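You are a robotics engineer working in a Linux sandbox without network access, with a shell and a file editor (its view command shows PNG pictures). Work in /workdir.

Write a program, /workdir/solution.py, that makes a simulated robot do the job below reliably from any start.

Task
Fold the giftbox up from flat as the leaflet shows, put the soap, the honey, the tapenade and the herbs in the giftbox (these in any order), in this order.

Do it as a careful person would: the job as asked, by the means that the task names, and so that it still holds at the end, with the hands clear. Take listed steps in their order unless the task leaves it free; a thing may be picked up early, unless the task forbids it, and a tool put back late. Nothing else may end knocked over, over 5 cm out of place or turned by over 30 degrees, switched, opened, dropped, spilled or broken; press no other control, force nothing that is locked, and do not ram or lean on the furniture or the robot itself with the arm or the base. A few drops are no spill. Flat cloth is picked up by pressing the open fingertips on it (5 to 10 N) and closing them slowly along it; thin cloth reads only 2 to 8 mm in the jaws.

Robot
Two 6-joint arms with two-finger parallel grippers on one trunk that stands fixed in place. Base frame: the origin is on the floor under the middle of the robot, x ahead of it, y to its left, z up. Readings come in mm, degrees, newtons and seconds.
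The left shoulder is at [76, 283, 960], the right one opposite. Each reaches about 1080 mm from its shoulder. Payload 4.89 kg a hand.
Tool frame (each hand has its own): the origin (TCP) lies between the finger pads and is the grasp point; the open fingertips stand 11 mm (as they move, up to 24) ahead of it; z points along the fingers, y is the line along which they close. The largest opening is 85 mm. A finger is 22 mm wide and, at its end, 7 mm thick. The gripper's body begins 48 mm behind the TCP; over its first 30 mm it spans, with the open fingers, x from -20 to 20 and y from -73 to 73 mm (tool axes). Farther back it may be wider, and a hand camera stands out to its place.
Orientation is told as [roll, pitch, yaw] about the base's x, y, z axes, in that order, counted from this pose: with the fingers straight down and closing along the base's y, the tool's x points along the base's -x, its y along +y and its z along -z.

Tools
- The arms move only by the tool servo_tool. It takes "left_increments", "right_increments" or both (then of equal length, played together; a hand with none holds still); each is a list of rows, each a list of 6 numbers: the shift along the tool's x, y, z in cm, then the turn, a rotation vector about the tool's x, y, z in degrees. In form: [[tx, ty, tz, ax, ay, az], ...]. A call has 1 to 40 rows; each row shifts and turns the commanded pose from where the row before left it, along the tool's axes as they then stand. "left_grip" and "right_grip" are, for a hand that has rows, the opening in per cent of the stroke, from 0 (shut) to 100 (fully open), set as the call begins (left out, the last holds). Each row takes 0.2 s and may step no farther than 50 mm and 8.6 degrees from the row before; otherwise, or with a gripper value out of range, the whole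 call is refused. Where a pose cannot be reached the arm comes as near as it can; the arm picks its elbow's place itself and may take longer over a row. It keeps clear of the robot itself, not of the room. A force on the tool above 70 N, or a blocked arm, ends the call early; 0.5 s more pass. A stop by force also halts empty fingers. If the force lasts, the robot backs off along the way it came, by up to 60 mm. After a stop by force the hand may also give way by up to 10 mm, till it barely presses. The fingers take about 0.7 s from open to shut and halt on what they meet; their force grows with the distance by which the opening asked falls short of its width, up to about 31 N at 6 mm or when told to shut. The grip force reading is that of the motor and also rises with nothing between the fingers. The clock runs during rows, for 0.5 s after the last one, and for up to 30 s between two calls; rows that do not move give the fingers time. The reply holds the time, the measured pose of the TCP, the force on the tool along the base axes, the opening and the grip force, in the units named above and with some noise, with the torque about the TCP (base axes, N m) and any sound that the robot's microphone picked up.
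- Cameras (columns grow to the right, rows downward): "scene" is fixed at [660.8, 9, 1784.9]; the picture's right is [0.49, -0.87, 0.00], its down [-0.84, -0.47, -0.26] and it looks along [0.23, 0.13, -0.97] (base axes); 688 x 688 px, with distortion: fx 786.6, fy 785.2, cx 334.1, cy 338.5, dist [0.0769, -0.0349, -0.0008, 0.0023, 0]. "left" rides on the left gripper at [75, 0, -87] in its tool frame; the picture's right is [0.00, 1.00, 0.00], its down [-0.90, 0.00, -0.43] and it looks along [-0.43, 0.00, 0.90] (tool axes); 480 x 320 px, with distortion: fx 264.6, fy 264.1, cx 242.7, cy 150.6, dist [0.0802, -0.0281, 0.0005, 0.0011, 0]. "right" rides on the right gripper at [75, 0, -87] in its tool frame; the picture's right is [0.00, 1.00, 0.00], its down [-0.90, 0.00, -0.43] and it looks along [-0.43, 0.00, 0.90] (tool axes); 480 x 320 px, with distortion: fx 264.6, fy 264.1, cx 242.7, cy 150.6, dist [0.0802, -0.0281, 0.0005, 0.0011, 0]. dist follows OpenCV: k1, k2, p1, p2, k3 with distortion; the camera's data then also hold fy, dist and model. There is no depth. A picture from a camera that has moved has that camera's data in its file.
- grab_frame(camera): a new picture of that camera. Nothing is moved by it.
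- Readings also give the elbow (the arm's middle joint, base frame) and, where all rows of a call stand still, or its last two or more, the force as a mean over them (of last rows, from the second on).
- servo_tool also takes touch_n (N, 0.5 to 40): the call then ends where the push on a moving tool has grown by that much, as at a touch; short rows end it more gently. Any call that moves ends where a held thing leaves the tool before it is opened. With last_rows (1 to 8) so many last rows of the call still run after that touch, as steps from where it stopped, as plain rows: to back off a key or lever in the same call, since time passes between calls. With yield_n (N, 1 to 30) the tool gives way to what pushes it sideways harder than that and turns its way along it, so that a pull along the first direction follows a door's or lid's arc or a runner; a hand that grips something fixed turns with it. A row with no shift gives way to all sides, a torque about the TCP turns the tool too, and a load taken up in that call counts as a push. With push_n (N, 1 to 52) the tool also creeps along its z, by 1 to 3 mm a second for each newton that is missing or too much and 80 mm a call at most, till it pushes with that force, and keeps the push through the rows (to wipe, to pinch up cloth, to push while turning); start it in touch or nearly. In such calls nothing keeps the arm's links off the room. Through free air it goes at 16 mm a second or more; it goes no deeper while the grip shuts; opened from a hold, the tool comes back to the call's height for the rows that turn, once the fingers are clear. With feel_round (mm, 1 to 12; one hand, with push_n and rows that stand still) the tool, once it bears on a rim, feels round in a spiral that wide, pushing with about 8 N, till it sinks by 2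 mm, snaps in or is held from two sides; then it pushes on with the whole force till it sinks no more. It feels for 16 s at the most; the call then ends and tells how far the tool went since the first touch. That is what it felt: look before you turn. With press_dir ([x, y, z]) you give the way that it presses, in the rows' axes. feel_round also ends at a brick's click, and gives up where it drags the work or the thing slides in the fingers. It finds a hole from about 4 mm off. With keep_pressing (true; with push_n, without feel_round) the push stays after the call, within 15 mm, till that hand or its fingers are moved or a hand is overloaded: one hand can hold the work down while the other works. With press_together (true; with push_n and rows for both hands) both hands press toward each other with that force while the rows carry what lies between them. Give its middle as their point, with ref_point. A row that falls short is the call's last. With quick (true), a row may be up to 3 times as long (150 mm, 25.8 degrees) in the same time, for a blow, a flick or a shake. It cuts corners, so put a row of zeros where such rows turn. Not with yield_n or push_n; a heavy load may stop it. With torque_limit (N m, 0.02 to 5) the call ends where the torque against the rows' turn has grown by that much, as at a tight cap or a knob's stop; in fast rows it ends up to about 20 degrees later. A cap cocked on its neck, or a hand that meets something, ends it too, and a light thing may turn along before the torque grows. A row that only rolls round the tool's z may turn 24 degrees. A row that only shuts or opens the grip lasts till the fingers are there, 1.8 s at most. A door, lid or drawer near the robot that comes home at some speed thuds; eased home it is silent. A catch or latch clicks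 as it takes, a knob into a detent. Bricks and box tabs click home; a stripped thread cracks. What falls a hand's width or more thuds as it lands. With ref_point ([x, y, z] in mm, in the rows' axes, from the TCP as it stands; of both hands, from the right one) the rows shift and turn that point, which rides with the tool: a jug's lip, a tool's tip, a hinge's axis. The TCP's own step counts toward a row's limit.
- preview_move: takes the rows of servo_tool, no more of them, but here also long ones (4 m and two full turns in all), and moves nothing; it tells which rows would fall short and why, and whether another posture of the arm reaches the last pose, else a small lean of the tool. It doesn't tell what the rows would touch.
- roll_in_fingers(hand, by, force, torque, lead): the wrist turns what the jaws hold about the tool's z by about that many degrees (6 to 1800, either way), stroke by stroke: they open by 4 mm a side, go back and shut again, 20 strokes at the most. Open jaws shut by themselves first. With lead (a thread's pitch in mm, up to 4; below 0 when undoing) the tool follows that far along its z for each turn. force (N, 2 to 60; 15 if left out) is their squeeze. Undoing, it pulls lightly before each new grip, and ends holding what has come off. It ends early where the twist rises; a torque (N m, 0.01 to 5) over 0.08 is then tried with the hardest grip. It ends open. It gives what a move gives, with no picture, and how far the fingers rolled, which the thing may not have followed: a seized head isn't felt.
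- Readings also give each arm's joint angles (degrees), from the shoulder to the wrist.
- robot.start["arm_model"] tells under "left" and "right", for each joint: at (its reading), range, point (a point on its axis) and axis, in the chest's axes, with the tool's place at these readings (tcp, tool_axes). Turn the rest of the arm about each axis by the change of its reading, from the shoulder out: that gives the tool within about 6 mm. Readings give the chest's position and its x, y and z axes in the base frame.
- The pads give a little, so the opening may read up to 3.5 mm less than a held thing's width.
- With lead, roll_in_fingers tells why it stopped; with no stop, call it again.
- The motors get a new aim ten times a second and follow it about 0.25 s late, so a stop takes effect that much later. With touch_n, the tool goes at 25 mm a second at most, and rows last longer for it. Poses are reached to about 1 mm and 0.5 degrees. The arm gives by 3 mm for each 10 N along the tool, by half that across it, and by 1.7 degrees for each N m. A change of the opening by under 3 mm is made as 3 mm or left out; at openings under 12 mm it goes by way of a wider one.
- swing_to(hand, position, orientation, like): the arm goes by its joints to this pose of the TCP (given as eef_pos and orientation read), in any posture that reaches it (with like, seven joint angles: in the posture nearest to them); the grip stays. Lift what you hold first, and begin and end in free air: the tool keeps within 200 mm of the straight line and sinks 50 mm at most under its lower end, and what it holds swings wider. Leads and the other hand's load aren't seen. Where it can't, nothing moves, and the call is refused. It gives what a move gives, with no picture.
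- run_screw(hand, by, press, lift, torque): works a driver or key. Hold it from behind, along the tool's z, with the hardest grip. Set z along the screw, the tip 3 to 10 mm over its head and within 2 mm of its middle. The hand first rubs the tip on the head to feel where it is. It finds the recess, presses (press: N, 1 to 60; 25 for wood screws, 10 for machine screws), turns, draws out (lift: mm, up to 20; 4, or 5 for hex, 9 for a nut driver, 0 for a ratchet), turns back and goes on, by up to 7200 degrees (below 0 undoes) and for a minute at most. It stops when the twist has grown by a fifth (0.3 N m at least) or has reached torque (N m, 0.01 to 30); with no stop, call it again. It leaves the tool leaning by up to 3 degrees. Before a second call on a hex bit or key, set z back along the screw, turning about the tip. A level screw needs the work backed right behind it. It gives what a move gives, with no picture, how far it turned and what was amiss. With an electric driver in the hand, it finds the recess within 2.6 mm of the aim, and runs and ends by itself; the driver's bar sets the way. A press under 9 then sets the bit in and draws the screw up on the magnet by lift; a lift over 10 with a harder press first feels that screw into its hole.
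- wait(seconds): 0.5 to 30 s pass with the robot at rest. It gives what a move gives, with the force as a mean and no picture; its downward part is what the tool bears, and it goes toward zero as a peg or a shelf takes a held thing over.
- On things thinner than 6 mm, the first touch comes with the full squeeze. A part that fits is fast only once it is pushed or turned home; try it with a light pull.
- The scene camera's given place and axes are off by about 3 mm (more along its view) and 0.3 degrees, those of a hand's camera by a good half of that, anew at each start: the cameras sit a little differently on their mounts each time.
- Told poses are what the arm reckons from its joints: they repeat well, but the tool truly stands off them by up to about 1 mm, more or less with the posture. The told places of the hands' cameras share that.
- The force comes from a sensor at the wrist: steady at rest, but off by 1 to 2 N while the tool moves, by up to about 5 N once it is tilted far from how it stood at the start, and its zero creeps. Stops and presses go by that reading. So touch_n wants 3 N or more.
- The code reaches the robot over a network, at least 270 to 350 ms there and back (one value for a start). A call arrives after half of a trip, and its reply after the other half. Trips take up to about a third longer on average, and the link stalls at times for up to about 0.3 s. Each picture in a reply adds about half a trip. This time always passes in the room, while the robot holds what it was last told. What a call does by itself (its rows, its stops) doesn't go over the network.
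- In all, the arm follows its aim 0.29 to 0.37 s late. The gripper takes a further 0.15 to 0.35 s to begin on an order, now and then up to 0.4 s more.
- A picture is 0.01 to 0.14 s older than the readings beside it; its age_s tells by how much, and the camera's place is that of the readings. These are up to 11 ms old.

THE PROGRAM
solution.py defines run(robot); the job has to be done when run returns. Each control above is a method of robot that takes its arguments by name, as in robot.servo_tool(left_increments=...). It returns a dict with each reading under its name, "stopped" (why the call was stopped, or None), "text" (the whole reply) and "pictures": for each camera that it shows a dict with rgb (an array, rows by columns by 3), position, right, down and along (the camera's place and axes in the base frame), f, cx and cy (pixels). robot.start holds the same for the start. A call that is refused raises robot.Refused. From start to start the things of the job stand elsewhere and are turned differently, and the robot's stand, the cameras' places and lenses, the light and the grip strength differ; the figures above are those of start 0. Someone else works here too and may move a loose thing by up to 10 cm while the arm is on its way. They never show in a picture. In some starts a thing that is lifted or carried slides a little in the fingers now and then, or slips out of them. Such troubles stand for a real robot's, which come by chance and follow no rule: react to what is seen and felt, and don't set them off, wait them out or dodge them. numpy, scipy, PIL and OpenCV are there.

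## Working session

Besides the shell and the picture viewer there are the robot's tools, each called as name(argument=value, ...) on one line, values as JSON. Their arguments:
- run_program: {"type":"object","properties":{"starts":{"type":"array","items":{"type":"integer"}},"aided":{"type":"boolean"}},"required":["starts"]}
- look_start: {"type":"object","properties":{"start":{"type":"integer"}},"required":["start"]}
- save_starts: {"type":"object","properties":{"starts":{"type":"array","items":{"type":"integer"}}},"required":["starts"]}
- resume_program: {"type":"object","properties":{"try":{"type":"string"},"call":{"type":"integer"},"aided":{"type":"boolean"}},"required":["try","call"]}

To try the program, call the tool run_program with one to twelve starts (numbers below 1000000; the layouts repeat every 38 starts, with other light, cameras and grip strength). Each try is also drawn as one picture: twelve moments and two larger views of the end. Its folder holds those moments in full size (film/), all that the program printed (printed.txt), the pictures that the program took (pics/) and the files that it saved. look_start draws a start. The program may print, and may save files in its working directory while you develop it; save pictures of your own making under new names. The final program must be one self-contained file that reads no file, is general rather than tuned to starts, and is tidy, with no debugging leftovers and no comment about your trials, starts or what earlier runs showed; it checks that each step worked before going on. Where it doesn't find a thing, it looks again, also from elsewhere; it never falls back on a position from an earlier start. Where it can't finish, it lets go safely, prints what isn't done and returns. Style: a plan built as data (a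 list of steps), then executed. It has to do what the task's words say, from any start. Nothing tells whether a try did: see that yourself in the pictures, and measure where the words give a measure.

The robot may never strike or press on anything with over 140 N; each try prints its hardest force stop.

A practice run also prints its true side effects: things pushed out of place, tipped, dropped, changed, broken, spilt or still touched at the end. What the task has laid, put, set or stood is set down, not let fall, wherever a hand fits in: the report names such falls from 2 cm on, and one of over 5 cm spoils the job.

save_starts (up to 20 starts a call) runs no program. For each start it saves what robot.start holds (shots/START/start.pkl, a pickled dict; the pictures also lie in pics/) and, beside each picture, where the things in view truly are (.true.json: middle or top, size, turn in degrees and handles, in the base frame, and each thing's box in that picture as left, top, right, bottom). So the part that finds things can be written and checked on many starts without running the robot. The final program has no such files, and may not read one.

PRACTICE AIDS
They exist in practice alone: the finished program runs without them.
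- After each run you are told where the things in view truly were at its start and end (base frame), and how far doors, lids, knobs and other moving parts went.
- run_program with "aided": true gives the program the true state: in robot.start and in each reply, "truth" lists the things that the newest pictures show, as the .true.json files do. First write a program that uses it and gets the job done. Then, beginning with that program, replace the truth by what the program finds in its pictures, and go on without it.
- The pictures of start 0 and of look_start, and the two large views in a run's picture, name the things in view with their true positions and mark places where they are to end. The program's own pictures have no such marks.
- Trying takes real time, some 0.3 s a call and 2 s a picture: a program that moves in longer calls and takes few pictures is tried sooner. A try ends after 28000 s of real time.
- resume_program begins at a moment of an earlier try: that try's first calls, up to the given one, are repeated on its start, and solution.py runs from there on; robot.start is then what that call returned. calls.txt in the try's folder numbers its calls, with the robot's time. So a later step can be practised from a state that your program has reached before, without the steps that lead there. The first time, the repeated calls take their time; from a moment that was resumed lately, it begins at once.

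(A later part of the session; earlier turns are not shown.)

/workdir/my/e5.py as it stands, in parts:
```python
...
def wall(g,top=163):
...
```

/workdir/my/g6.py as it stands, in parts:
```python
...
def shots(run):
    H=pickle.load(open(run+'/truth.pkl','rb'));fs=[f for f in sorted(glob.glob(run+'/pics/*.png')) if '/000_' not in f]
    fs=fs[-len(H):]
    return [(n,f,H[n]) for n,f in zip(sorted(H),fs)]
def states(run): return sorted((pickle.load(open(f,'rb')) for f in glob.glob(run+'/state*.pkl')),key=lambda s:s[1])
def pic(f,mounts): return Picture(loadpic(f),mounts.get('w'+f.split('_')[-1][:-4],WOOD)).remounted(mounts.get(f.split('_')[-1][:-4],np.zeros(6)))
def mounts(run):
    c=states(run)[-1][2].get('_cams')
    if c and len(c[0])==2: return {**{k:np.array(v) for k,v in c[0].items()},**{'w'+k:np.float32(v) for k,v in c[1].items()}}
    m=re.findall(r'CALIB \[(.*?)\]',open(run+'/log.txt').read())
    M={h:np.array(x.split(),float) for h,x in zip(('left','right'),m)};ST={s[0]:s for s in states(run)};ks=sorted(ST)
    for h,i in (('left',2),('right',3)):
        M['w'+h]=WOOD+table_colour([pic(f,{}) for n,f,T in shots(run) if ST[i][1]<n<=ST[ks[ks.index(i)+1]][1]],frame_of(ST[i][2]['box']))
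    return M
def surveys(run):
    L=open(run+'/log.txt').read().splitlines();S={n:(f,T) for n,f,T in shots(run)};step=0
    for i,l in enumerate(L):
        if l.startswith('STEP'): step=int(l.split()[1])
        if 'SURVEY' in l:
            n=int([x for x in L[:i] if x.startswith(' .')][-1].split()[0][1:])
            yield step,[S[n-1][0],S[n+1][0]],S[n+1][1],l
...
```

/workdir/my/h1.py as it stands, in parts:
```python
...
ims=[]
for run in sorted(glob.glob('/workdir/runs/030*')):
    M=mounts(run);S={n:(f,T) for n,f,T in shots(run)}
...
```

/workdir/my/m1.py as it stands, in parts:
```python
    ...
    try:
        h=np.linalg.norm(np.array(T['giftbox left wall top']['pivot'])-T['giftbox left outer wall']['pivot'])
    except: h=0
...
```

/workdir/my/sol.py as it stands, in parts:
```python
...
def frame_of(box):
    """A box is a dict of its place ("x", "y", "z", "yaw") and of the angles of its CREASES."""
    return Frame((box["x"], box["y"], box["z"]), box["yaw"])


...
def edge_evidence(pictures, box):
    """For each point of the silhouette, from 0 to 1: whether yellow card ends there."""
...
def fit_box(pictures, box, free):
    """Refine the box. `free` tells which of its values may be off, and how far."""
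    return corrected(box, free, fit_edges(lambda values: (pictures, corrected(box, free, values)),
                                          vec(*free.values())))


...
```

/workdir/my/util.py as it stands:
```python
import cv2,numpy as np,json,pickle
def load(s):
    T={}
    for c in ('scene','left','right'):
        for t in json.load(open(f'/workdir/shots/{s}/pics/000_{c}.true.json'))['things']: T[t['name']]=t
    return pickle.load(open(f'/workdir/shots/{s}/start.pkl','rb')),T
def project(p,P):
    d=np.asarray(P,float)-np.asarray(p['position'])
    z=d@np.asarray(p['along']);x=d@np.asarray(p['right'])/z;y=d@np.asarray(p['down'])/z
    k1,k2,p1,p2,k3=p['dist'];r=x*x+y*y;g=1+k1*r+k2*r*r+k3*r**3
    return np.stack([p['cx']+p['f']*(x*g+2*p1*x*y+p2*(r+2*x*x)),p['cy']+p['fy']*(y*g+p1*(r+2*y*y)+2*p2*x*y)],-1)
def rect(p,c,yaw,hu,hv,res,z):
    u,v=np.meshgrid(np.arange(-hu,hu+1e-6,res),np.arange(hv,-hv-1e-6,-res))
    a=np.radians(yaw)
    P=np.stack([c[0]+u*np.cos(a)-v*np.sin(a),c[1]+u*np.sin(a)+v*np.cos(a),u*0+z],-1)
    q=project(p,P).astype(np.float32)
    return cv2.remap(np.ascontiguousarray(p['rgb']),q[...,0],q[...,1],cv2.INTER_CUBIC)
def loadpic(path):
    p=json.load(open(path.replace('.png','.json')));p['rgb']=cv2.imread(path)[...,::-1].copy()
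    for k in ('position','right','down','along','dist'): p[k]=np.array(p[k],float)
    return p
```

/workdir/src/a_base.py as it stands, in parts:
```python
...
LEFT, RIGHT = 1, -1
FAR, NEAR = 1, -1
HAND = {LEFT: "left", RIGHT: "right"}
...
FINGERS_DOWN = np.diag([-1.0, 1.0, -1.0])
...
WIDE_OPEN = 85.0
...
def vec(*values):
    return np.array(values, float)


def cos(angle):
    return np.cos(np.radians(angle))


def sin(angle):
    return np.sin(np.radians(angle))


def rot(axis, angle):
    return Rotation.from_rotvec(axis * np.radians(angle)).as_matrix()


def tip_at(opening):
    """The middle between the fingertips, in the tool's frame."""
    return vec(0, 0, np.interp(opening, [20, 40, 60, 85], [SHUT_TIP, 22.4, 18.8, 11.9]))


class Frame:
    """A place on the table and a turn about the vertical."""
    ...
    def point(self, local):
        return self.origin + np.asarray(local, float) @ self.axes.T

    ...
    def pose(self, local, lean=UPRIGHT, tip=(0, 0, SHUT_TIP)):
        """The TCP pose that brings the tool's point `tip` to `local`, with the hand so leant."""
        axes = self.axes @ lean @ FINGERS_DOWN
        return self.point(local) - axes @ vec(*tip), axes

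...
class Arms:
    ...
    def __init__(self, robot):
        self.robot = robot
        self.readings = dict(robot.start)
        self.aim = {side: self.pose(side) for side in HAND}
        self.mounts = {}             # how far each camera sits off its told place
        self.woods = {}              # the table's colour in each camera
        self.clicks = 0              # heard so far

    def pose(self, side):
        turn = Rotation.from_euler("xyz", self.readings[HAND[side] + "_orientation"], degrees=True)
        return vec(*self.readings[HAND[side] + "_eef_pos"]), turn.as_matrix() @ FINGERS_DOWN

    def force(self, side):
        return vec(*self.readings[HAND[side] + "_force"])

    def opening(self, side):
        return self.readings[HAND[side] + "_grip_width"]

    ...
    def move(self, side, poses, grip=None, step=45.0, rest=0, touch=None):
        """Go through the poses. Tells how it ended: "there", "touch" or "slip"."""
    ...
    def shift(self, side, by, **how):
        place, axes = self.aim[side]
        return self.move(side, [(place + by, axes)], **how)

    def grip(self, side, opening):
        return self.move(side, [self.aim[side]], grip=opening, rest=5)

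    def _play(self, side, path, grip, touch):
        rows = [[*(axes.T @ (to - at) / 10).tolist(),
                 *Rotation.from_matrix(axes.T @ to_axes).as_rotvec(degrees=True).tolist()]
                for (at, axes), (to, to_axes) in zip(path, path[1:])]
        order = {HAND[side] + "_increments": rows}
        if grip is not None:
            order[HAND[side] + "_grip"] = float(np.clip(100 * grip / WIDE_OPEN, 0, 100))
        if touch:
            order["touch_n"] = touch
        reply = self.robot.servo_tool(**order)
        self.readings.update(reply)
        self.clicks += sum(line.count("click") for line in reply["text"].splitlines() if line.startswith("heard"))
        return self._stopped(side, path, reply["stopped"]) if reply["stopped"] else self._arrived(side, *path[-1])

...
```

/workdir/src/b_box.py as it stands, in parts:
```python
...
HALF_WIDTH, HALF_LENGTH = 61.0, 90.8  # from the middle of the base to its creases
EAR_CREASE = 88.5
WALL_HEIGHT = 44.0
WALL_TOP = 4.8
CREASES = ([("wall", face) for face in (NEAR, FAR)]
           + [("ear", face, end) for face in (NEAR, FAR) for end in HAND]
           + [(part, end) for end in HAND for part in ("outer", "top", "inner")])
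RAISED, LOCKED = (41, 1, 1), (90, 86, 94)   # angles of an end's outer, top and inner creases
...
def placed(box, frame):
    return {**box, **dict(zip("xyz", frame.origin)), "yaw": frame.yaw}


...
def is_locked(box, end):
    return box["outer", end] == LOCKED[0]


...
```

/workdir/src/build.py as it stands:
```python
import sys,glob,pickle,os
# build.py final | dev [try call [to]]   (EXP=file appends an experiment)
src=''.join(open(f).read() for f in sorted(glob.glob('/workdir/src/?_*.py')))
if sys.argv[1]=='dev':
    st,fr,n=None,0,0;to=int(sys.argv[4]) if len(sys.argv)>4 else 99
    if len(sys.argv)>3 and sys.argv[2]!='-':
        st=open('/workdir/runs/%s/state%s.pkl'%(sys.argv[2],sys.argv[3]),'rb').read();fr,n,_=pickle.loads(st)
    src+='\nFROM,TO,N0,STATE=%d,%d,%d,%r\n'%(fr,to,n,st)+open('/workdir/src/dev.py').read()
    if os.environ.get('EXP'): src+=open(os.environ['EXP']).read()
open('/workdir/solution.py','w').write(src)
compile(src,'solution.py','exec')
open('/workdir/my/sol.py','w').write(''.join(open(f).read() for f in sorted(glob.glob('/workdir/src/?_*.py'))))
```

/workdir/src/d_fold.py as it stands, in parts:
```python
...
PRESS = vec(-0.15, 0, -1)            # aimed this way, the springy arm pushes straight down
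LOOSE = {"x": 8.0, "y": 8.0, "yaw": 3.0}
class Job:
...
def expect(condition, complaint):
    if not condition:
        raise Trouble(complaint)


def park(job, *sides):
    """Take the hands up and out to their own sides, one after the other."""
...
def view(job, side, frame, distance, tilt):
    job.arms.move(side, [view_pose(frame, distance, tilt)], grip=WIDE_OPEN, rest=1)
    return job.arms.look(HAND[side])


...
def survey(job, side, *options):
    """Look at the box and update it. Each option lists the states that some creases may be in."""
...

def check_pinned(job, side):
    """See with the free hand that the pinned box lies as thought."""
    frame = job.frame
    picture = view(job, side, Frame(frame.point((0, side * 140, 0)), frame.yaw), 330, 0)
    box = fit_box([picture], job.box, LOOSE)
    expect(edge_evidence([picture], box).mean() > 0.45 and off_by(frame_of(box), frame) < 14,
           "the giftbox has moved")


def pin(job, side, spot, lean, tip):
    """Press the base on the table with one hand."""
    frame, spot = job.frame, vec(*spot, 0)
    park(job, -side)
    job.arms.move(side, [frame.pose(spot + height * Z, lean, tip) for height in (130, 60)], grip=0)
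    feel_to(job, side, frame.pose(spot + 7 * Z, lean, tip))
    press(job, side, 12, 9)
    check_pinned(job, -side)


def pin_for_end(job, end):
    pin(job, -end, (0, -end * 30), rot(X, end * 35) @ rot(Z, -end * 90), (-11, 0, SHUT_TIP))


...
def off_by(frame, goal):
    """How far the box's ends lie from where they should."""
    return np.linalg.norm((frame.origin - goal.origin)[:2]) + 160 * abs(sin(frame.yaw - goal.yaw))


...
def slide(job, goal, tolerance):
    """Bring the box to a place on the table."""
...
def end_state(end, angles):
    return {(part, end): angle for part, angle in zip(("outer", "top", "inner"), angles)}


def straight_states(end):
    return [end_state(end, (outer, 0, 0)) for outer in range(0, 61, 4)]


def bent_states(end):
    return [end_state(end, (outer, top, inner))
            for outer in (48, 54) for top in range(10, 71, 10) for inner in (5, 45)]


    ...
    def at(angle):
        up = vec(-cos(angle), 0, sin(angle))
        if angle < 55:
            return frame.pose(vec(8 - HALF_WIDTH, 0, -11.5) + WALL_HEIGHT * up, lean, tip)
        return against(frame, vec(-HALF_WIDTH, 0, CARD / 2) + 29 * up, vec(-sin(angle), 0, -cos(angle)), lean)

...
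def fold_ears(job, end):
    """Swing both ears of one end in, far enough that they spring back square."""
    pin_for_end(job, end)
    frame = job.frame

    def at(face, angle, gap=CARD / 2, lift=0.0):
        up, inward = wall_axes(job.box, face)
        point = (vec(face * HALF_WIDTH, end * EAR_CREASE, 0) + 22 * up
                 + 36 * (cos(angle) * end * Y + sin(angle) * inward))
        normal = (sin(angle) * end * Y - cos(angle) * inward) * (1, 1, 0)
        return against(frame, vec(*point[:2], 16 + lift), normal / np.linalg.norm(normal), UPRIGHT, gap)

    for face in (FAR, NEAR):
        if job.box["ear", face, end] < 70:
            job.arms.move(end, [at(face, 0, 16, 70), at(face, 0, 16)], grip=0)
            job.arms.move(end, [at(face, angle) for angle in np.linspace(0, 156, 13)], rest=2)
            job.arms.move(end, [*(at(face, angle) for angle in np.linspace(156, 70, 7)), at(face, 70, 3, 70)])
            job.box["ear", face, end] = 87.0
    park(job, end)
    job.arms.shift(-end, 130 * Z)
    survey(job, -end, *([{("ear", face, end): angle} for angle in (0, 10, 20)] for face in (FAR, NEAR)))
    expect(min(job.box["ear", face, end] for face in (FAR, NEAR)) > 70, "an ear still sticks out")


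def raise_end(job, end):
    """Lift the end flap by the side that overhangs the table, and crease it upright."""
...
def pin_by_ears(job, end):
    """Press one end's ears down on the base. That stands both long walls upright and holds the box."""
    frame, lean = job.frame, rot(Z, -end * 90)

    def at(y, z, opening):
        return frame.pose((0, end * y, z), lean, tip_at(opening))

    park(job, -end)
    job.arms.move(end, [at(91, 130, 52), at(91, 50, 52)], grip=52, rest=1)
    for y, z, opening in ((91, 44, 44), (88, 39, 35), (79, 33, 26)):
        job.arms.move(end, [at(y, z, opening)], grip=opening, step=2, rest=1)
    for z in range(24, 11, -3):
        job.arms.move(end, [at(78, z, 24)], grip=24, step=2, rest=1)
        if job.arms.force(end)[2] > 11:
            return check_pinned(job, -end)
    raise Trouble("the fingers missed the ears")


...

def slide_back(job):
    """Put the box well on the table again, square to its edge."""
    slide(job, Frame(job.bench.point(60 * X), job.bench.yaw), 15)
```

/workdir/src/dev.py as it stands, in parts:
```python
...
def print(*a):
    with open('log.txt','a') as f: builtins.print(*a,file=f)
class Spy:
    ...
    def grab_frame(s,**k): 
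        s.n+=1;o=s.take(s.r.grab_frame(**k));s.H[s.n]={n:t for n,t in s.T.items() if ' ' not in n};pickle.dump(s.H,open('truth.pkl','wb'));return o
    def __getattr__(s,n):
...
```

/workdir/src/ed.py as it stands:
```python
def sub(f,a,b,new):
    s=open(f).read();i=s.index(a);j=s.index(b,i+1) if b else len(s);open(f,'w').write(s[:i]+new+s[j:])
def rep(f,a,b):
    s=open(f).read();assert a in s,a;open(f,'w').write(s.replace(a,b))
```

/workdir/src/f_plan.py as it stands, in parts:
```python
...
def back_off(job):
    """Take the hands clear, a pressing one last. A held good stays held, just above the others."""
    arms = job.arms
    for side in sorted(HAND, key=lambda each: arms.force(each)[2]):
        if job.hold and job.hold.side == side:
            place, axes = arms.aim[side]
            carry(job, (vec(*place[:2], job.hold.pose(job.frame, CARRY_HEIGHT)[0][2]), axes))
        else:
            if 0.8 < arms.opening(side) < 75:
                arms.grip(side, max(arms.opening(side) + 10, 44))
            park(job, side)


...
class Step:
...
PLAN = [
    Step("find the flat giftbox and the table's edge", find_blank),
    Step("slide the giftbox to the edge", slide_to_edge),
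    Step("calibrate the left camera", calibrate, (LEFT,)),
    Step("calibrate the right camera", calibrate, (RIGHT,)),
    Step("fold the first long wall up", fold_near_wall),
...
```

View /workdir/my/v.jpg

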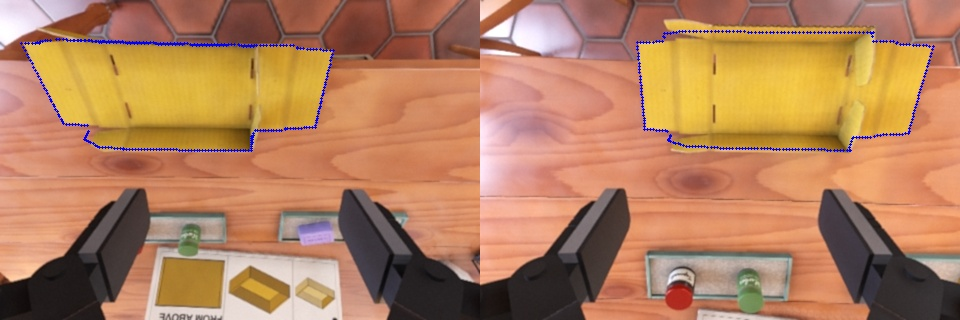

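```bash
cd /workdir/my; cat > h3.py <<'E'
from g6 import *
for run in sorted(glob.glob('/workdir/runs/030*')+glob.glob('/workdir/runs/029*')):
    M=mounts(run);ST=states(run);out=[]
    for step,fs,T,l in surveys(run):
        if step not in (7,8): continue
        box=[s for s in ST if s[0]==step+1][0][2]['box'];ps=[pic(f,M) for f in fs]
        sc=lambda ch: float(np.sum(edge_evidence(ps,{**box,**ch})-.6))
        end=LEFT if step==7 else RIGHT
        for face in (1,-1): out.append([round(sc({('ear',face,end):87})-sc({('ear',face,end):a})) for a in (0,10,20)])
        if step==7: out.append(('unf',[round(sc({('ear',face,-1):87})-sc({('ear',face,-1):0})) for face in (1,-1)]))
    print(run[-8:],*out)
E
python3 h3.py
```

```text
_start29 [36, 35, 31] [12, 14, 8] ('unf', [-38, -22]) [39, 39, 33] [11, 15, 9]
_start16 [39, 37, 32] [13, 15, 11] ('unf', [-35, -24]) [41, 41, 36] [14, 14, 10]
_start22 [37, 36, 32] [14, 17, 11] ('unf', [-35, -17]) [40, 39, 34] [11, 15, 10]
_start24 [33, 32, 29] [10, 15, 10] ('unf', [-37, -23]) [39, 39, 33] [14, 16, 10]
_start33 [39, 38, 35] [12, 15, 9] ('unf', [-38, -17]) [41, 40, 36] [10, 15, 9]
0_start4 [36, 34, 30] [13, 17, 11] ('unf', [-36, -16]) [40, 38, 34] [13, 15, 9]
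0_start5 [39, 39, 34] [12, 14, 9] ('unf', [-38, -19]) [40, 39, 34] [17, 15, 11]
0_start8 [39, 37, 33] [10, 15, 10] ('unf', [-34, -20]) [40, 39, 35] [13, 15, 9]Traceback (most recent call last):
  File "/workdir/my/h3.py", line 4, in <module>
    for step,fs,T,l in surveys(run):
                       ~~~~~~~^^^^^
  File "/workdir/my/g6.py", line 25, in surveys
    yield step,[S[n-1][0],S[n+1][0]],S[n+1][1],l
                ~^^^^^
KeyError: 154
```

```bash
cd /workdir/my; cat > h1.py <<'E'
from g6 import *
for run in sorted(glob.glob('/workdir/runs/030*')):
    M=mounts(run);S={n:(f,T) for n,f,T in shots(run)}
    for st in states(run):
        if st[0]!=11: continue
        n=min(k for k in S if k>st[1]);f,T=S[n];p=pic(f,M);box=st[2]['box'];g=T['giftbox']
        b={**box,('wall',1):88,('wall',-1):88}
        b=fit_box([p],b,LOOSE)
        b=fit_box([p],b,{**LOOSE,('wall',1):8.,('wall',-1):8.,('outer',1):3.})
        sw=g['yaw']>0;nm=lambda a,c:T['giftbox '+(a if not sw else c)]['now']
        out=['q%.2f'%edge_evidence([p],b).mean(),(frame_of(b).origin-g['centre'])[:2],'%.1f'%(b['yaw']-(g['yaw']%180-90)),'near %.0f/%.0f far %.0f/%.0f o %.0f/%.0f'%(b['wall',-1],nm('front wall','back wall'),b['wall',1],nm('back wall','front wall'),b['outer',1],nm('left outer wall','right outer wall')),'pinned ears near %.0f far %.0f'%(nm('right front ear','left back ear'),nm('right back ear','left front ear'))]
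        print(run[-8:],n,'moved',(np.array(g['centre'])-frame_of(box).origin)[:2],'%.1f'%(g['yaw']%180-90-box['yaw']),*out)
E
python3 h1.py
```

```text
Traceback (most recent call last):
  File "/workdir/my/h1.py", line 11, in <module>
    out=['q%.2f'%edge_evidence([p],b).mean(),(frame_of(b).origin-g['centre'])[:2],'%.1f'%(b['yaw']-(g['yaw']%180-90)),'near %.0f/%.0f far %.0f/%.0f o %.0f/%.0f'%(b['wall',-1],nm('front wall','back wall'),b['wall',1],nm('back wall','front wall'),b['outer',1],nm('left outer wall','right outer wall')),'pinned ears near %.0f far %.0f'%(nm('right front ear','left back ear'),nm('right back ear','left front ear'))]
                                                                                                                                                                               ~~^^^^^^^^^^^^^^^^^^^^^^^^^^
  File "/workdir/my/h1.py", line 10, in <lambda>
    sw=g['yaw']>0;nm=lambda a,c:T['giftbox '+(a if not sw else c)]['now']
                                ~^^^^^^^^^^^^^^^^^^^^^^^^^^^^^^^^^
KeyError: 'giftbox front wall'
```

```bash
cd /workdir/my; sed -i "s/nm=lambda a,c:T\['giftbox '+(a if not sw else c)\]\['now'\]/nm=lambda a,c:T.get('giftbox '+(a if not sw else c),{'now':0})['now']/" h1.py; python3 h1.py | cut -c1-110; sed -i "s/s.H\[s.n\]={n:t for n,t in s.T.items() if ' ' not in n}/s.H[s.n]=dict(s.T)/" ../src/dev.py; grep -c "dict(s.T)" ../src/dev.py
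```

```text
_start16 169 moved [0.6 0.9] 0.2 q0.96 [-0.8 -0. ] 0.1 near 88/0 far 91/0 o 41/0 pinned ears near 0 far 0
_start22 166 moved [-0.1  0.2] -0.4 q0.95 [0.7 0.3] 0.8 near 88/0 far 94/0 o 37/0 pinned ears near 0 far 0
_start22 183 moved [1. 0.] 0.5 q0.95 [0.2 0.6] -0.1 near 88/0 far 94/0 o 36/0 pinned ears near 0 far 0
_start24 175 moved [-2.9 -1. ] -2.1 q0.94 [ 0.1 -2.7] 0.3 near 88/0 far 78/0 o 35/0 pinned ears near 0 far 0
_start24 205 moved [-0.3 -1.7] 0.7 q0.97 [-0.3  2.7] -0.5 near 89/0 far 94/0 o 51/0 pinned ears near 0 far 0
_start33 180 moved [-4.2 -4.7] 3.3 q0.96 [1.7 0.4] 0.9 near 90/0 far 95/0 o 39/0 pinned ears near 0 far 0
_start33 197 moved [-0.3  1. ] -0.5 q0.95 [ 0.2 -1.5] 0.6 near 88/0 far 92/0 o 37/0 pinned ears near 0 far 0
0_start4 184 moved [-0.6  0.4] 0.0 q0.95 [-0.6  1.2] 0.2 near 89/0 far 93/0 o 38/0 pinned ears near 0 far 0
0_start4 199 moved [-1.3 -0.6] -0.2 q0.95 [-0.4  0.6] 0.3 near 87/0 far 91/0 o 36/0 pinned ears near 0 far 0
0_start5 156 moved [1.4 1.1] 0.0 q0.94 [-0.2 -0. ] 0.3 near 86/0 far 94/0 o 41/0 pinned ears near 0 far 0
0_start5 173 moved [-0.2 -0.3] -0.1 q0.95 [-0.4 -0.1] 0.4 near 86/0 far 94/0 o 40/0 pinned ears near 0 far 0
0_start8 165 moved [ 0.1 -0. ] -0.6 q0.96 [0.8 0.1] 0.5 near 87/0 far 93/0 o 38/0 pinned ears near 0 far 0
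0_start8 181 moved [-0.7  0. ] -0.5 q0.94 [ 0.2 -0.9] 0.5 near 87/0 far 92/0 o 35/0 pinned ears near 0 far 0
0_start9 184 moved [-0.1 -0.5] -0.2 q0.96 [0.3 1. ] 0.1 near 88/0 far 92/0 o 42/0 pinned ears near 0 far 0
0_start9 201 moved [ 0.2 -0.5] -0.1 q0.95 [0. 1.] 0.2 near 88/0 far 92/0 o 42/0 pinned ears near 0 far 0
1
```

```bash
cd /workdir/src && python3 - <<'E'
from ed import *
rep('a_base.py','''        self.clicks = 0              # heard so far
''','''        self.grips = dict.fromkeys(HAND, WIDE_OPEN)   # the openings last asked for
        self.clicks = 0              # heard so far
''')
rep('a_base.py','''        if grip is not None:
''','''        if grip is not None:
            self.grips[side] = grip
''')
rep('f_plan.py','''            if 0.8 < arms.opening(side) < 75:
''','''            if arms.grips[side] == 0 and arms.opening(side) > 0.8:
''')
rep('d_fold.py','''*([{("ear", face, end): angle} for angle in (0, 10, 20)] for face in (FAR, NEAR)))''','''*([{("ear", face, end): 0}] for face in (FAR, NEAR)))''')
sub('d_fold.py','def check_pinned','def pin(','''def check_pinned(job, side, springy=()):
    """See with the free hand that the pinned box lies about as thought, and how its springy creases stand."""
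    frame = job.frame
    picture = view(job, side, Frame(frame.point((0, side * 140, 0)), frame.yaw), 330, 0)
    box = fit_box([picture], fit_box([picture], job.box, LOOSE), {**LOOSE, **dict.fromkeys(springy, 6.0)})
    off = off_by(frame_of(box), frame)
    expect(edge_evidence([picture], box).mean() > 0.55 and off < 20, "the giftbox has moved")
    job.box = box if off > 7 else placed(box, frame)


''')
sub('d_fold.py','''    for z in range(24, 11, -3):''','def slide_back','''    for z in range(24, 8, -3):
        job.arms.move(end, [at(78, z, 24)], grip=24, step=2, rest=1)
        if job.arms.force(end)[2] > 13:
            break
    expect(job.arms.force(end)[2] > 9, "the fingers missed the ears")
    job.box.update(dict.fromkeys(LONG_WALLS, 88.0))
    check_pinned(job, -end, (*LONG_WALLS, ("outer", -end)))
    expect(min(job.box[wall] for wall in LONG_WALLS) > 82, "a long wall still leans out")


def roll_end(job, end):
    """Roll the inner wall over the ears and squeeze it upright, so that its tabs drop in the slots."""
    frame, arms = job.frame, job.arms

    def go(opening, *spots, step=5):
        """Lead the pad of the inner finger through (y, z) spots; the outer one backs the wall."""
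        poses = [frame.pose((0, end * (y + opening / 2), z), tip=tip_at(opening)) for y, z in spots]
        for way in (poses, *[poses[-1:]] * 4):
            if arms.move(end, way, grip=opening, step=step, rest=2) == "there":
                break

    def under(angle, radius):
        """The back of the inner finger lies against the flap's underside."""
        spot = vec(0, end * (HALF_LENGTH + 1 + radius * cos(angle)), radius * sin(angle))
        return frame.pose(spot, rot(X, -end * min(90 - angle, 45)), tip_at(30) - end * 22 * Y)

    if job.box["top", end] + job.box["inner", end] < 45:
        arms.move(end, [under(50, 170), under(25, 115), under(31, 80)], grip=30)
        arms.move(end, [under(angle, 80) for angle in range(36, 91, 6)], rest=1)
        go(30, *((98 + 33 * cos(angle), 45.6 + 33 * sin(angle)) for angle in range(105, 181, 15)))
    else:
        go(32, (104, 130), (104, 60), step=45)
        go(32, (98, 52), (82, 49), (66, 42))
    go(28, (65, 34), step=4)
    go(21, (72, 25), (74, 13), step=4)
    go(18, (76, 6), step=3)
    for height in (7, 9, 5):
        go(12, (81, 6), step=3)
        go(0, (88.6, height), step=3)
        if arms.opening(end) < 7.3:
            break
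    arms.grip(end, 80)


def press_tabs(job, side, end, clicks):
    """Press down on the rolled end wall, a little harder each time, until so many clicks were heard in all."""
    frame, arms = job.frame, job.arms
    for across_box in (0, 25, -20):
        if arms.clicks >= clicks:
            break
        top = vec(across_box, end * EAR_CREASE, WALL_HEIGHT)
        arms.move(side, [frame.pose(top + height * Z) for height in (70, 12)], grip=0)
        expect(arms.shift(side, -20 * Z, step=2, touch=4) == "touch", "the finger missed the end wall")
        for _ in range(8):
            if arms.clicks < clicks and arms.force(side)[2] < 40:
                arms.shift(side, 3 * PRESS, rest=2)
        arms.move(side, [frame.pose(top + 70 * Z)])
    expect(arms.clicks >= clicks, "the tabs did not click home")


def lock_end(job, end):
    """Close one end of the box, with both of its tabs clicked home."""
    slide(job, job.bench, 28)
    if job.box["outer", end] < 32:
        raise_end(job, end)
    if is_locked(job.box, -end):
        pin_for_end(job, end)
    else:
        pin_by_ears(job, -end)
    clicks = job.arms.clicks + 2
    roll_end(job, end)
    job.box.update({**end_state(end, LOCKED), **dict.fromkeys(LONG_WALLS, 88.0)})
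    park(job, end)
    job.arms.shift(-end, 130 * Z)
    survey(job, -end, straight_states(end) + bent_states(end))
    expect(is_locked(job.box, end), "the end wall sprang open again")
    press_tabs(job, -end, end, clicks)


''')
rep('b_box.py','''CREASES = ([("wall", face) for face in (NEAR, FAR)]
''','''LONG_WALLS = [("wall", NEAR), ("wall", FAR)]
CREASES = (LONG_WALLS
''')
E
cat > /workdir/my/x2.py <<'E'

def reach_test(job):
    a=job.arms;park(job,LEFT,RIGHT)
    try: a.move(LEFT,[(vec(1150,400,1100),FINGERS_DOWN)])
    except Trouble as e: print(e,a.readings['text'])
    try: park(job,LEFT)
    except Trouble as e: print(e)
PLAN.append(Step('reach',reach_test))
E
grep -n "STEP 11" ../runs/030_start24/log.txt; ls ../runs/030_start24/*.pkl
```

```text
162:STEP 11 roll the left end wall over and lock it call 168 t 388.0
192:STEP 11 roll the left end wall over and lock it call 197 t 451.7
../runs/030_start24/state0.pkl
../runs/030_start24/state106.pkl
../runs/030_start24/state125.pkl
../runs/030_start24/state141.pkl
../runs/030_start24/state168.pkl
../runs/030_start24/state197.pkl
../runs/030_start24/state29.pkl
../runs/030_start24/state37.pkl
../runs/030_start24/state46.pkl
../runs/030_start24/state62.pkl
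../runs/030_start24/state72.pkl
../runs/030_start24/state88.pkl
../runs/030_start24/state9.pkl
../runs/030_start24/truth.pkl
```

```bash
cd /workdir/src && EXP=/workdir/my/x2.py python3 build.py dev 030_start24 197 14 && python3 -m pyflakes /workdir/my/sol.py 2>&1 | head
```

```text
python3.13: No module named pyflakes
```

resume_program(try="030_start24", call=197, aided=true)

```text
start 24: the program ran to its end; ended at 721 s after 117 calls; force stops 2, the hardest at 81 N; side effects: none; picture: runs/033_start24/film.png
truly, at the start (base frame, mm): giftbox middle [752.0, 115.0, 766.0], turned 104.0 degrees; soap middle [935.0, 192.0, 786.0], turned 110.0 degrees; giftbox inside top [748.0, 114.0, 767.0], turned 104.0 degrees; honey middle [944.0, 82.0, 796.0], turned 95.0 degrees; tapenade middle [927.0, -192.0, 796.0], turned -85.0 degrees; herbs middle [917.0, -82.0, 798.0], turned -85.0 degrees; giftbox right inner wall middle [714.0, 272.0, 766.0], turned to 0.0 degrees (shut 90.0, open 0.0); giftbox right wall top middle [719.0, 249.0, 766.0], turned to 0.0 degrees (shut 90.0, open 0.0); giftbox right back ear middle [645.0, 208.0, 766.0], turned to 0.0 degrees (shut 90.0, open 0.0); giftbox right outer wall middle [725.0, 225.0, 766.0], turned to 0.0 degrees (shut 90.0, open 0.0); giftbox right front ear middle [804.0, 246.0, 766.0], turned to 0.0 degrees (shut 90.0, open 0.0); giftbox back wall middle [671.0, 96.0, 766.0], turned to -0.0 degrees (shut 90.0, open 0.0); giftbox front wall middle [832.0, 135.0, 766.0], turned to 0.0 degrees (shut 90.0, open 0.0); giftbox left inner wall middle [789.0, -41.0, 766.0], turned to 0.0 degrees (shut 90.0, open 0.0); giftbox left back ear middle [699.0, -16.0, 766.0], turned to 0.0 degrees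 (shut 90.0, open 0.0); gift tray middle [922.0, -132.0, 771.0], turned -85.0 degrees
truly, at the end (base frame, mm): giftbox middle [626.0, 35.0, 766.0], turned -93.0 degrees; soap middle [935.0, 192.0, 786.0], turned 110.0 degrees; giftbox inside top [630.0, 34.0, 767.0], turned -93.0 degrees; honey middle [944.0, 82.0, 796.0], turned 95.0 degrees; tapenade middle [927.0, -192.0, 796.0], turned -85.0 degrees; herbs middle [917.0, -82.0, 798.0], turned -85.0 degrees; giftbox right inner wall middle [617.0, -110.0, 811.0], turned to 1.2 degrees (shut 90.0, open 0.0); giftbox right wall top middle [618.0, -92.0, 795.0], turned to 1.1 degrees (shut 90.0, open 0.0); giftbox left inner wall middle [633.0, 163.0, 800.0], turned to 1.0 degrees (shut 90.0, open 0.0); giftbox right outer wall middle [619.0, -73.0, 780.0], turned to 38.9 degrees (shut 90.0, open 0.0); giftbox right front ear middle [580.0, -51.0, 793.0], turned to 90.7 degrees (shut 90.0, open 0.0); giftbox left wall top middle [634.0, 168.0, 777.0], turned to 89.6 degrees (shut 90.0, open 0.0); giftbox right back ear middle [661.0, -61.0, 792.0], turned to 80.3 degrees (shut 90.0, open 0.0); giftbox left front ear middle [589.0, 136.0, 792.0], turned to 66.5 degrees (shut 90.0, open 0.0); giftbox left outer wall middle [632.0, 147.0, 770.0], turned to 11.3 degrees (shut 90.0, open 0.0); giftbox left back ear middle [675.0, 132.0, 792.0], turned to 63.6 degrees (shut 90.0, open 0.0)
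truly, parts that move: giftbox right inner wall turns from 90 (shut) to 0 (open) degrees: 0 at the start, 0 to 2.6 on the way, 1.2 at the end; giftbox right wall top turns from 90 (shut) to 0 (open) degrees: 0 at the start, 0 to 3.8 on the way, 1.1 at the end; giftbox right back ear turns from 90 (shut) to 0 (open) degrees: 0 at the start, -8.8 to 151.6 on the way, 80.3 at the end; giftbox right outer wall turns from 90 (shut) to 0 (open) degrees: 0 at the start, 0 to 83.7 on the way, 38.9 at the end; giftbox right front ear turns from 90 (shut) to 0 (open) degrees: 0 at the start, -6.8 to 169.4 on the way, 90.7 at the end; giftbox back wall turns from 90 (shut) to 0 (open) degrees: -0 at the start, -0 to 142.1 on the way, 75.6 at the end; giftbox front wall turns from 90 (shut) to 0 (open) degrees: 0 at the start, 0 to 141 on the way, 75.3 at the end; giftbox left inner wall turns from 90 (shut) to 0 (open) degrees: 0 at the start, -17 to 126.3 on the way, 1 at the end
```

```bash
cd /workdir/runs; cat 033_start24/log.txt | cut -c1-230
```

```text
STEP 11 roll the left end wall over and lock it call 197 t 0
 .198 l [ 579.7  399.8 1000.5] F [ 0.5 -0.3 -0.8] w 85.2 oF 1.0 
 .199 r [555.4  60.7 846.2] F [1.1 0.6 1. ] w 44.4 oF -0.3 
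 .200 r [557.6  58.6 804.8] F [ 0.4 -0.3  1. ] w 44.4 oF -0.8 
 .201 r [557.5  58.7 805.2] F [0.4 0.  1.7] w 2.0 oF -0.9 
 .202 r [570.   51.7 804.8] F [0.1 1.  1.9] w 2.0 oF -0.8 
 .203 r [570.1  51.7 803.8] F [0.6 0.1 0.7] w 44.0 oF -1.1 
 .204 r [570.   51.5 914.8] F [ 0.4 -0.5  0.4] w 44.0 oF -0.7 
 .205 r [ 557.   126.5 1027.9] F [-0.5 -0.7  0. ] w 85.2 oF -0.4 
 .207 r [ 650.5  -25.7 1038.1] F [0.9 0.2 0.3] w 85.2 oF -1.0 
  SURVEYr q0.98 [630.3  51.5 765.1] -1.0 w-1=76 w+1=78 o+1=49 o-1=39 ERR [-0.7  2.5  0.1] -0.0 BW=75 FW=75 LBE=81 LFE=85 LIW=73 LOW=52 LWT=25 RBE=80 RFE=90 ROW=40
 .209 r [629.  -39.3 835.2] F [ 0.5 -0.1  0.9] w 52.4 oF -0.9 
 .210 r [628.8 -39.2 831.8] F [ 0.8 -0.2  1.6] w 44.4 oF -0.8 
 .211 r [628.4 -36.8 828.7] F [ 0.6 -1.1  4.5] w 35.2 oF -1.0 
 .212 r [628.6 -27.7 822.6] F [ 0.4 -0.9  4.3] w 25.7 oF -0.6 
 .213 r [628.9 -25.4 819. ] F [-0.5 -0.5 15.3] w 25.2 oF -0.8 
 .214 l [ 633.9  191.8 1000.2] F [ 1.1 -0.5 -0.5] w 85.2 oF 14.9 
  PIN q0.97 [630.7  52.3 765.1] -1.1 w-1=88 w+1=94 o+1=51 o-1=39 ERR [-0.3  3.3  0.1] -0.1
 .216 l [632.3 171.5 847.3] F [ 0.5 -0.5 -0.2] w 32.5 oF 14.7 
 .217 l [632.6 133.8 833.5] F [1.9 3.  4.7] w 31.3 oF 14.8 
 .218 l [632.8 133.1 832.6] F [-4.  10.5 20.9] w 30.4 oF 14.2 
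 .219 l [633.4 133.3 833.5] F [-12.6   0.5  65.7] w 25.2 oF 12.0 
 .220 l [634.9 134.1 834.2] F [-1.1  2.1  6.4] w 15.6 oF 4.3 stopped in row 3 (left hand): the force on the tool passed its limit at 79 N (the readings are from after the stop)
  TEXT 220 ['stops so far: 1, the hardest at 79 N']
  TROUBLE Trouble('stopped in row 3 (left hand): the force on the tool passed its limit at 79 N (the readings are from after the stop); the commanded pose is now the measured one')
Trouble when trying to roll the left end wall over and lock it: stopped in row 3 (left hand): the force on the tool passed its limit at 79 N (the readings are from after the stop); the commanded pose is now the measured one.
 .221 r [ 579.2 -300.9  997.6] F [0.9 0.1 0.1] w 23.6 oF 5.9 
  TEXT 221 ['stops so far: 1, the hardest at 79 N']
 .222 l [579.7 399.1 996.4] F [ 0.8 -0.7 -0.6] w 18.4 oF 0.7 
  TEXT 222 ['stops so far: 1, the hardest at 79 N']
 .223 l [ 555.7  -22.1 1029.3] F [-0.1 -0.4 -0.3] w 85.2 oF 0.1 
  TEXT 223 ['stops so far: 1, the hardest at 79 N']
 .225 l [ 651.   125.9 1037.9] F [ 0.6 -0.4 -1.1] w 85.2 oF -0.2 
  TEXT 225 ['stops so far: 1, the hardest at 79 N']
  SURVEYl q0.96 [630.   51.4 765.1] -1.0 w-1=75 w+1=77 o+1=51 o-1=39 ERR [-1.   2.4  0.1] 0.0 BW=76 FW=75 LBE=81 LFE=85 LIW=73 LOW=52 LWT=26 RBE=80 RFE=90 ROW=40
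STEP 11 roll the left end wall over and lock it call 226 t 524.3
 .227 l [579.  400.2 998.6] F [ 1.  -0.4 -1.3] w 85.2 oF 0.3 
  TEXT 227 ['stops so far: 1, the hardest at 79 N']
 .228 r [629.6 -39.2 835.8] F [1.  0.2 1.2] w 52.4 oF -1.2 
  TEXT 228 ['stops so far: 1, the hardest at 79 N']
 .229 r [628.3 -39.8 831.6] F [1.6 0.1 2.7] w 44.4 oF -0.9 
  TEXT 229 ['stops so far: 1, the hardest at 79 N']
 .230 r [628.8 -36.8 828.2] F [ 0.8 -0.6  4.5] w 34.0 oF -0.4 
  TEXT 230 ['stops so far: 1, the hardest at 79 N']
 .231 r [629.1 -27.5 822.9] F [ 1.3 -0.5  3.5] w 26.0 oF -1.1 
  TEXT 231 ['stops so far: 1, the hardest at 79 N']
 .232 r [629.6 -25.9 819.6] F [ 0.1 -0.5 15.5] w 24.0 oF -0.7 
  TEXT 232 ['stops so far: 1, the hardest at 79 N']
 .233 l [633.4 191.4 999.7] F [ 0.6 -0.2 -0.8] w 85.2 oF 15.1 
  TEXT 233 ['stops so far: 1, the hardest at 79 N']
  PIN q0.97 [631.   51.6 765.1] -1.4 w-1=88 w+1=94 o+1=50 o-1=39 ERR [0.  2.6 0.1] -0.4
 .235 l [632.3 171.1 848.7] F [ 1.  -0.4 -0.4] w 32.0 oF 14.9 
  TEXT 235 ['stops so far: 1, the hardest at 79 N']
 .236 l [632.1 134.3 833.3] F [0.3 3.7 7.1] w 33.7 oF 14.6 
  TEXT 236 ['stops so far: 1, the hardest at 79 N']
 .237 l [632.3 133.  833.4] F [-5.3 11.2 23.3] w 30.4 oF 14.1 
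  TEXT 237 ['stops so far: 1, the hardest at 79 N']
 .238 l [632.6 134.2 833.4] F [-13.4   0.8  68.1] w 25.2 oF 12.7 
  TEXT 238 ['stops so far: 1, the hardest at 79 N']
 .239 l [634.1 135.2 834.4] F [-0.1  2.7  5.6] w 16.0 oF 3.6 stopped in row 3 (left hand): the force on the tool passed its limit at 81 N (the readings are from after the stop)
  TEXT 239 ['stops so far: 2, the hardest at 81 N']
  TROUBLE Trouble('stopped in row 3 (left hand): the force on the tool passed its limit at 81 N (the readings are from after the stop); the commanded pose is now the measured one')
Trouble when trying to roll the left end wall over and lock it: stopped in row 3 (left hand): the force on the tool passed its limit at 81 N (the readings are from after the stop); the commanded pose is now the measured one.
 .240 r [ 580.4 -300.2  998.3] F [1.  0.5 0.3] w 22.8 oF 6.7 
  TEXT 240 ['stops so far: 2, the hardest at 81 N']
 .241 l [580.3 399.5 995.8] F [ 1.2 -0.3 -1.3] w 17.7 oF 0.7 
  TEXT 241 ['stops so far: 2, the hardest at 81 N']
 .242 l [ 556.   -22.1 1030.6] F [ 0.4 -0.7 -1. ] w 85.2 oF 0.4 
  TEXT 242 ['stops so far: 2, the hardest at 81 N']
 .244 l [ 649.3  126.4 1037. ] F [ 0.4 -0.3 -1.1] w 85.2 oF 0.9 
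  TEXT 244 ['stops so far: 2, the hardest at 81 N']
  SURVEYl q0.97 [630.4  50.  765.1] -1.6 w-1=74 w+1=77 o+1=50 o-1=40 ERR [-0.6  2.   0.1] -0.6 BW=76 FW=75 LBE=81 LFE=85 LIW=73 LOW=52 LWT=29 RBE=80 RFE=90 ROW=40
STEP 11 roll the left end wall over and lock it call 245 t 570.8
 .246 l [579.6 399.4 998.2] F [ 0.5 -0.3 -1.4] w 85.2 oF 0.9 
  TEXT 246 ['stops so far: 2, the hardest at 81 N']
 .247 r [627.4 -41.  834.1] F [ 0.  -0.7  0.6] w 52.0 oF -0.9 
  TEXT 247 ['stops so far: 2, the hardest at 81 N']
 .248 r [627.8 -41.1 831.4] F [1.7 0.  2.5] w 43.5 oF -0.9 
  TEXT 248 ['stops so far: 2, the hardest at 81 N']
 .249 r [628.2 -38.5 828.3] F [ 1.  -0.6  4.2] w 35.2 oF -1.0 
  TEXT 249 ['stops so far: 2, the hardest at 81 N']
 .250 r [628.4 -28.7 822.6] F [ 1.  -0.6  3.4] w 25.2 oF -1.0 
  TEXT 250 ['stops so far: 2, the hardest at 81 N']
 .251 r [628.6 -26.8 819.2] F [-0.3 -1.  15.3] w 25.2 oF -0.9 
  TEXT 251 ['stops so far: 2, the hardest at 81 N']
 .252 l [ 635.9  190.3 1000.9] F [ 0.3 -0.5 -1.1] w 85.2 oF 15.3 
  TEXT 252 ['stops so far: 2, the hardest at 81 N']
  PIN q0.97 [630.8  51.5 765.1] -1.4 w-1=88 w+1=94 o+1=51 o-1=40 ERR [-0.2  3.5  0.1] -0.4
 .254 l [634.2 168.4 848.2] F [-0.1 -0.3 -0.6] w 32.5 oF 15.5 
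  TEXT 254 ['stops so far: 2, the hardest at 81 N']
 .255 l [632.7 132.6 833.1] F [1.  2.9 4.8] w 33.2 oF 15.1 
  TEXT 255 ['stops so far: 2, the hardest at 81 N']
 .256 l [633.1 131.6 831.9] F [-5.2 11.5 20.8] w 32.0 oF 14.7 
  TEXT 256 ['stops so far: 2, the hardest at 81 N']
 .257 l [633.1 132.6 804.7] F [ 0.  -0.1  1.8] w 21.6 oF 1.7 stopped in row 9 (left hand): the held thing left the tool
  TEXT 257 ['stops so far: 2, the hardest at 81 N']
 .258 r [628.4 -28.4 814.1] F [1.5 0.3 5.2] w 24.0 oF 1.3 
  TEXT 258 ['stops so far: 2, the hardest at 81 N']
 .259 l [632.9 132.6 804.7] F [ 0.8 -3.1  5.7] w 21.6 oF 5.0 
  TEXT 259 ['stops so far: 2, the hardest at 81 N']
 .260 l [632.9 132.5 804.3] F [-2.4 -6.8 20.9] w 21.9 oF 4.5 
  TEXT 260 ['stops so far: 2, the hardest at 81 N']
 .261 l [633.  132.9 804.2] F [ -2.8 -11.8  21.3] w 21.6 oF 4.5 
  TEXT 261 ['stops so far: 2, the hardest at 81 N']
 .262 l [633.1 134.6 804.4] F [ -2.2 -10.4  18.4] w 21.6 oF 4.0 
  TEXT 262 ['stops so far: 2, the hardest at 81 N']
 .263 l [633.  134.5 804. ] F [-2.8 -6.8 18.1] w 20.7 oF 3.7 
  TEXT 263 ['stops so far: 2, the hardest at 81 N']
 .264 l [633.1 135.7 803.6] F [-0.9 -7.6 11.6] w 20.7 oF 3.7 
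  TEXT 264 ['stops so far: 2, the hardest at 81 N']
 .265 l [633.2 135.6 803.5] F [-3.2 -3.1 19.2] w 20.7 oF 3.2 
  TEXT 265 ['stops so far: 2, the hardest at 81 N']
 .266 l [633.2 135.7 803.5] F [-2.6 -6.9 20.7] w 20.7 oF 3.2 
  TEXT 266 ['stops so far: 2, the hardest at 81 N']
 .267 l [633.1 136.2 804.8] F [ 0.7 -0.6 -0.9] w 80.4 oF 4.0 
  TEXT 267 ['stops so far: 2, the hardest at 81 N']
 .268 l [579.2 402.3 992.6] F [ 0.9 -0.8 -0.6] w 80.4 oF 4.0 
  TEXT 268 ['stops so far: 2, the hardest at 81 N']
 .269 r [628. -28. 942.] F [0.4 0.5 0.2] w 23.1 oF -0.6 
  TEXT 269 ['stops so far: 2, the hardest at 81 N']
 .270 r [ 556.2  124.9 1027.6] F [-0.2 -0.6  0.2] w 85.2 oF -0.6 
  TEXT 270 ['stops so far: 2, the hardest at 81 N']
 .272 r [ 651.1  -25.2 1037.8] F [1.4 0.9 1.3] w 85.2 oF -1.1 
  TEXT 272 ['stops so far: 2, the hardest at 81 N']
 .274 r [ 579.5 -301.  1000.2] F [1.3 0.8 0.3] w 85.2 oF -0.8 
  TEXT 274 ['stops so far: 2, the hardest at 81 N']
 .276 l [ 700.6  140.3 1127.7] F [ 0.8 -0.3 -0.8] w 85.2 oF 0.0 
  TEXT 276 ['stops so far: 2, the hardest at 81 N']
 .278 l [579.5 400.  998.9] F [ 1.1 -0.7 -0.8] w 85.2 oF 0.4 
  TEXT 278 ['stops so far: 2, the hardest at 81 N']
 .279 l [ 700.4  140.5 1130.2] F [-0.1 -0.8 -0.4] w 85.2 oF 0.0 
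  TEXT 279 ['stops so far: 2, the hardest at 81 N']
 .281 l [580.6 400.  999.8] F [ 0.6 -0.9 -0.9] w 85.2 oF 0.6 
  TEXT 281 ['stops so far: 2, the hardest at 81 N']
 .282 r [ 699.1  -39.5 1129.8] F [ 1.  -0.3  0.2] w 85.2 oF -0.6 
  TEXT 282 ['stops so far: 2, the hardest at 81 N']
 .284 r [ 579.8 -300.2  999.1] F [1.4 0.4 0.8] w 85.2 oF -1.1 
  TEXT 284 ['stops so far: 2, the hardest at 81 N']
 .285 r [ 700.2  -39.8 1130.8] F [-0.6 -0.3 -0.1] w 85.2 oF -1.2 
  TEXT 285 ['stops so far: 2, the hardest at 81 N']
 .287 r [ 579.8 -300.   999.8] F [0.8 0.5 0.3] w 85.2 oF -1.1 
  TEXT 287 ['stops so far: 2, the hardest at 81 N']
  SURVEYr q0.43 [630.4  50.  765.1] -1.6 w-1=88 w+1=88 o+1=90 o-1=40 ERR [ 4.4 16.   0.1] 1.4 BW=76 FW=75 LBE=81 LFE=83 LOW=11 LWT=96 RBE=80 RFE=91 ROW=39
  TROUBLE Trouble('the giftbox is not to be seen')
Trouble when trying to roll the left end wall over and lock it: the giftbox is not to be seen.
 .288 l [ 555.8  -24.2 1029.5] F [ 0.  -0.9 -0.4] w 85.2 oF 0.1 
  TEXT 288 ['stops so far: 2, the hardest at 81 N']
 .290 l [ 650.3  124.3 1037.8] F [ 1.1 -0.1 -1. ] w 85.2 oF 0.8 
  TEXT 290 ['stops so far: 2, the hardest at 81 N']
  SURVEYl q0.74 [630.1  33.8 765.1] -5.1 w-1=88 w+1=88 o+1=90 o-1=39 ERR [ 4.1 -0.2  0.1] -2.1 BW=76 FW=75 LBE=81 LFE=83 LOW=11 LWT=96 RBE=80 RFE=91 ROW=39
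STEP 11 roll the left end wall over and lock it call 291 t 668.1
 .292 l [579.8 400.4 999.6] F [ 1.2 -1.  -1. ] w 85.2 oF -0.1 
  TEXT 292 ['stops so far: 2, the hardest at 81 N']
 .293 r [622.9 -56.5 834.8] F [ 1.1 -0.1  0.9] w 52.4 oF -1.5 
  TEXT 293 ['stops so far: 2, the hardest at 81 N']
 .294 r [622.2 -57.3 831.4] F [ 0.6 -0.2  1.1] w 44.4 oF -0.9 
  TEXT 294 ['stops so far: 2, the hardest at 81 N']
 .295 r [622.1 -53.5 828.1] F [ 0.5 -1.3  4.1] w 35.2 oF -1.2 
  TEXT 295 ['stops so far: 2, the hardest at 81 N']
 .296 r [622.5 -45.  821.9] F [ 0.8 -0.3  5. ] w 25.7 oF -1.5 
  TEXT 296 ['stops so far: 2, the hardest at 81 N']
 .297 r [623.9 -43.8 819. ] F [ 0.7 -2.1 16.8] w 25.2 oF -1.1 
  TEXT 297 ['stops so far: 2, the hardest at 81 N']
 .298 l [ 644.   173.7 1000.3] F [ 1.3 -0.2 -1. ] w 85.2 oF 16.4 
  TEXT 298 ['stops so far: 2, the hardest at 81 N']
  PIN q0.84 [625.3  24.8 765.1] -3.1 w-1=88 w+1=93 o+1=87 o-1=39 ERR [-0.7 -9.2  0.1] -0.1
 .300 l [632.  144.5 848.1] F [ 1.  -0.2 -0.9] w 32.0 oF 15.8 
  TEXT 300 ['stops so far: 2, the hardest at 81 N']
 .301 l [630.2 107.  830.6] F [ 0.8 -0.3 -1.1] w 32.0 oF 15.7 
  TEXT 301 ['stops so far: 2, the hardest at 81 N']
 .302 l [629.7 103.3 822.8] F [ 1.2 -0.5 -0.3] w 28.1 oF 15.6 
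  TEXT 302 ['stops so far: 2, the hardest at 81 N']
 .303 l [631.2 108.2 810.6] F [ 1.  -3.6 17.7] w 20.7 oF 14.8 
  TEXT 303 ['stops so far: 2, the hardest at 81 N']
 .304 l [631.5 109.2 810.4] F [-5.4 -1.5 33.5] w 18.0 oF 14.1 
  TEXT 304 ['stops so far: 2, the hardest at 81 N']
 .305 l [631.4 111.6 810.6] F [-3.6  0.5 34. ] w 12.8 oF 14.0 
  TEXT 305 ['stops so far: 2, the hardest at 81 N']
 .306 l [630.5 113.6 796.4] F [ 0.7 -0.9 -0.7] w 0.0 oF 14.2 
  TEXT 306 ['stops so far: 2, the hardest at 81 N']
 .307 l [630.2 113.6 796.1] F [ 0.8 -0.5 -1.3] w 80.8 oF 13.3 
  TEXT 307 ['stops so far: 2, the hardest at 81 N']
 .308 l [580.  399.4 999.7] F [ 0.8 -0.7 -1. ] w 80.4 oF 13.4 
  TEXT 308 ['stops so far: 2, the hardest at 81 N']
 .309 r [622.7 -43.9 942.6] F [ 0.3 -0.1  0.2] w 23.6 oF -1.3 
  TEXT 309 ['stops so far: 2, the hardest at 81 N']
 .310 r [ 550.6   99.6 1027.9] F [ 0.1 -0.9  0. ] w 85.2 oF -0.8 
  TEXT 310 ['stops so far: 2, the hardest at 81 N']
 .312 r [ 645.4  -50.6 1037.6] F [1.3 0.9 0.7] w 85.2 oF -0.8 
  TEXT 312 ['stops so far: 2, the hardest at 81 N']
  SURVEYr q0.91 [624.7  36.8 765.1] -3.3 w-1=74 w+1=77 o+1=47 o-1=38 ERR [-1.3  1.8  0.1] -0.3 BW=76 FW=75 LBE=64 LFE=66 LOW=11 LWT=90 RBE=80 RFE=91 ROW=39
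  TROUBLE Trouble('the end wall sprang open again')
Trouble when trying to roll the left end wall over and lock it: the end wall sprang open again.
 .314 r [ 579.9 -299.6 1000. ] F [-0.1  0.9  0.1] w 85.2 oF -1.0 
  TEXT 314 ['stops so far: 2, the hardest at 81 N']
Not done: roll the left end wall over and lock it; roll the right end wall over and lock it; slide the giftbox back from the edge; reach.
```

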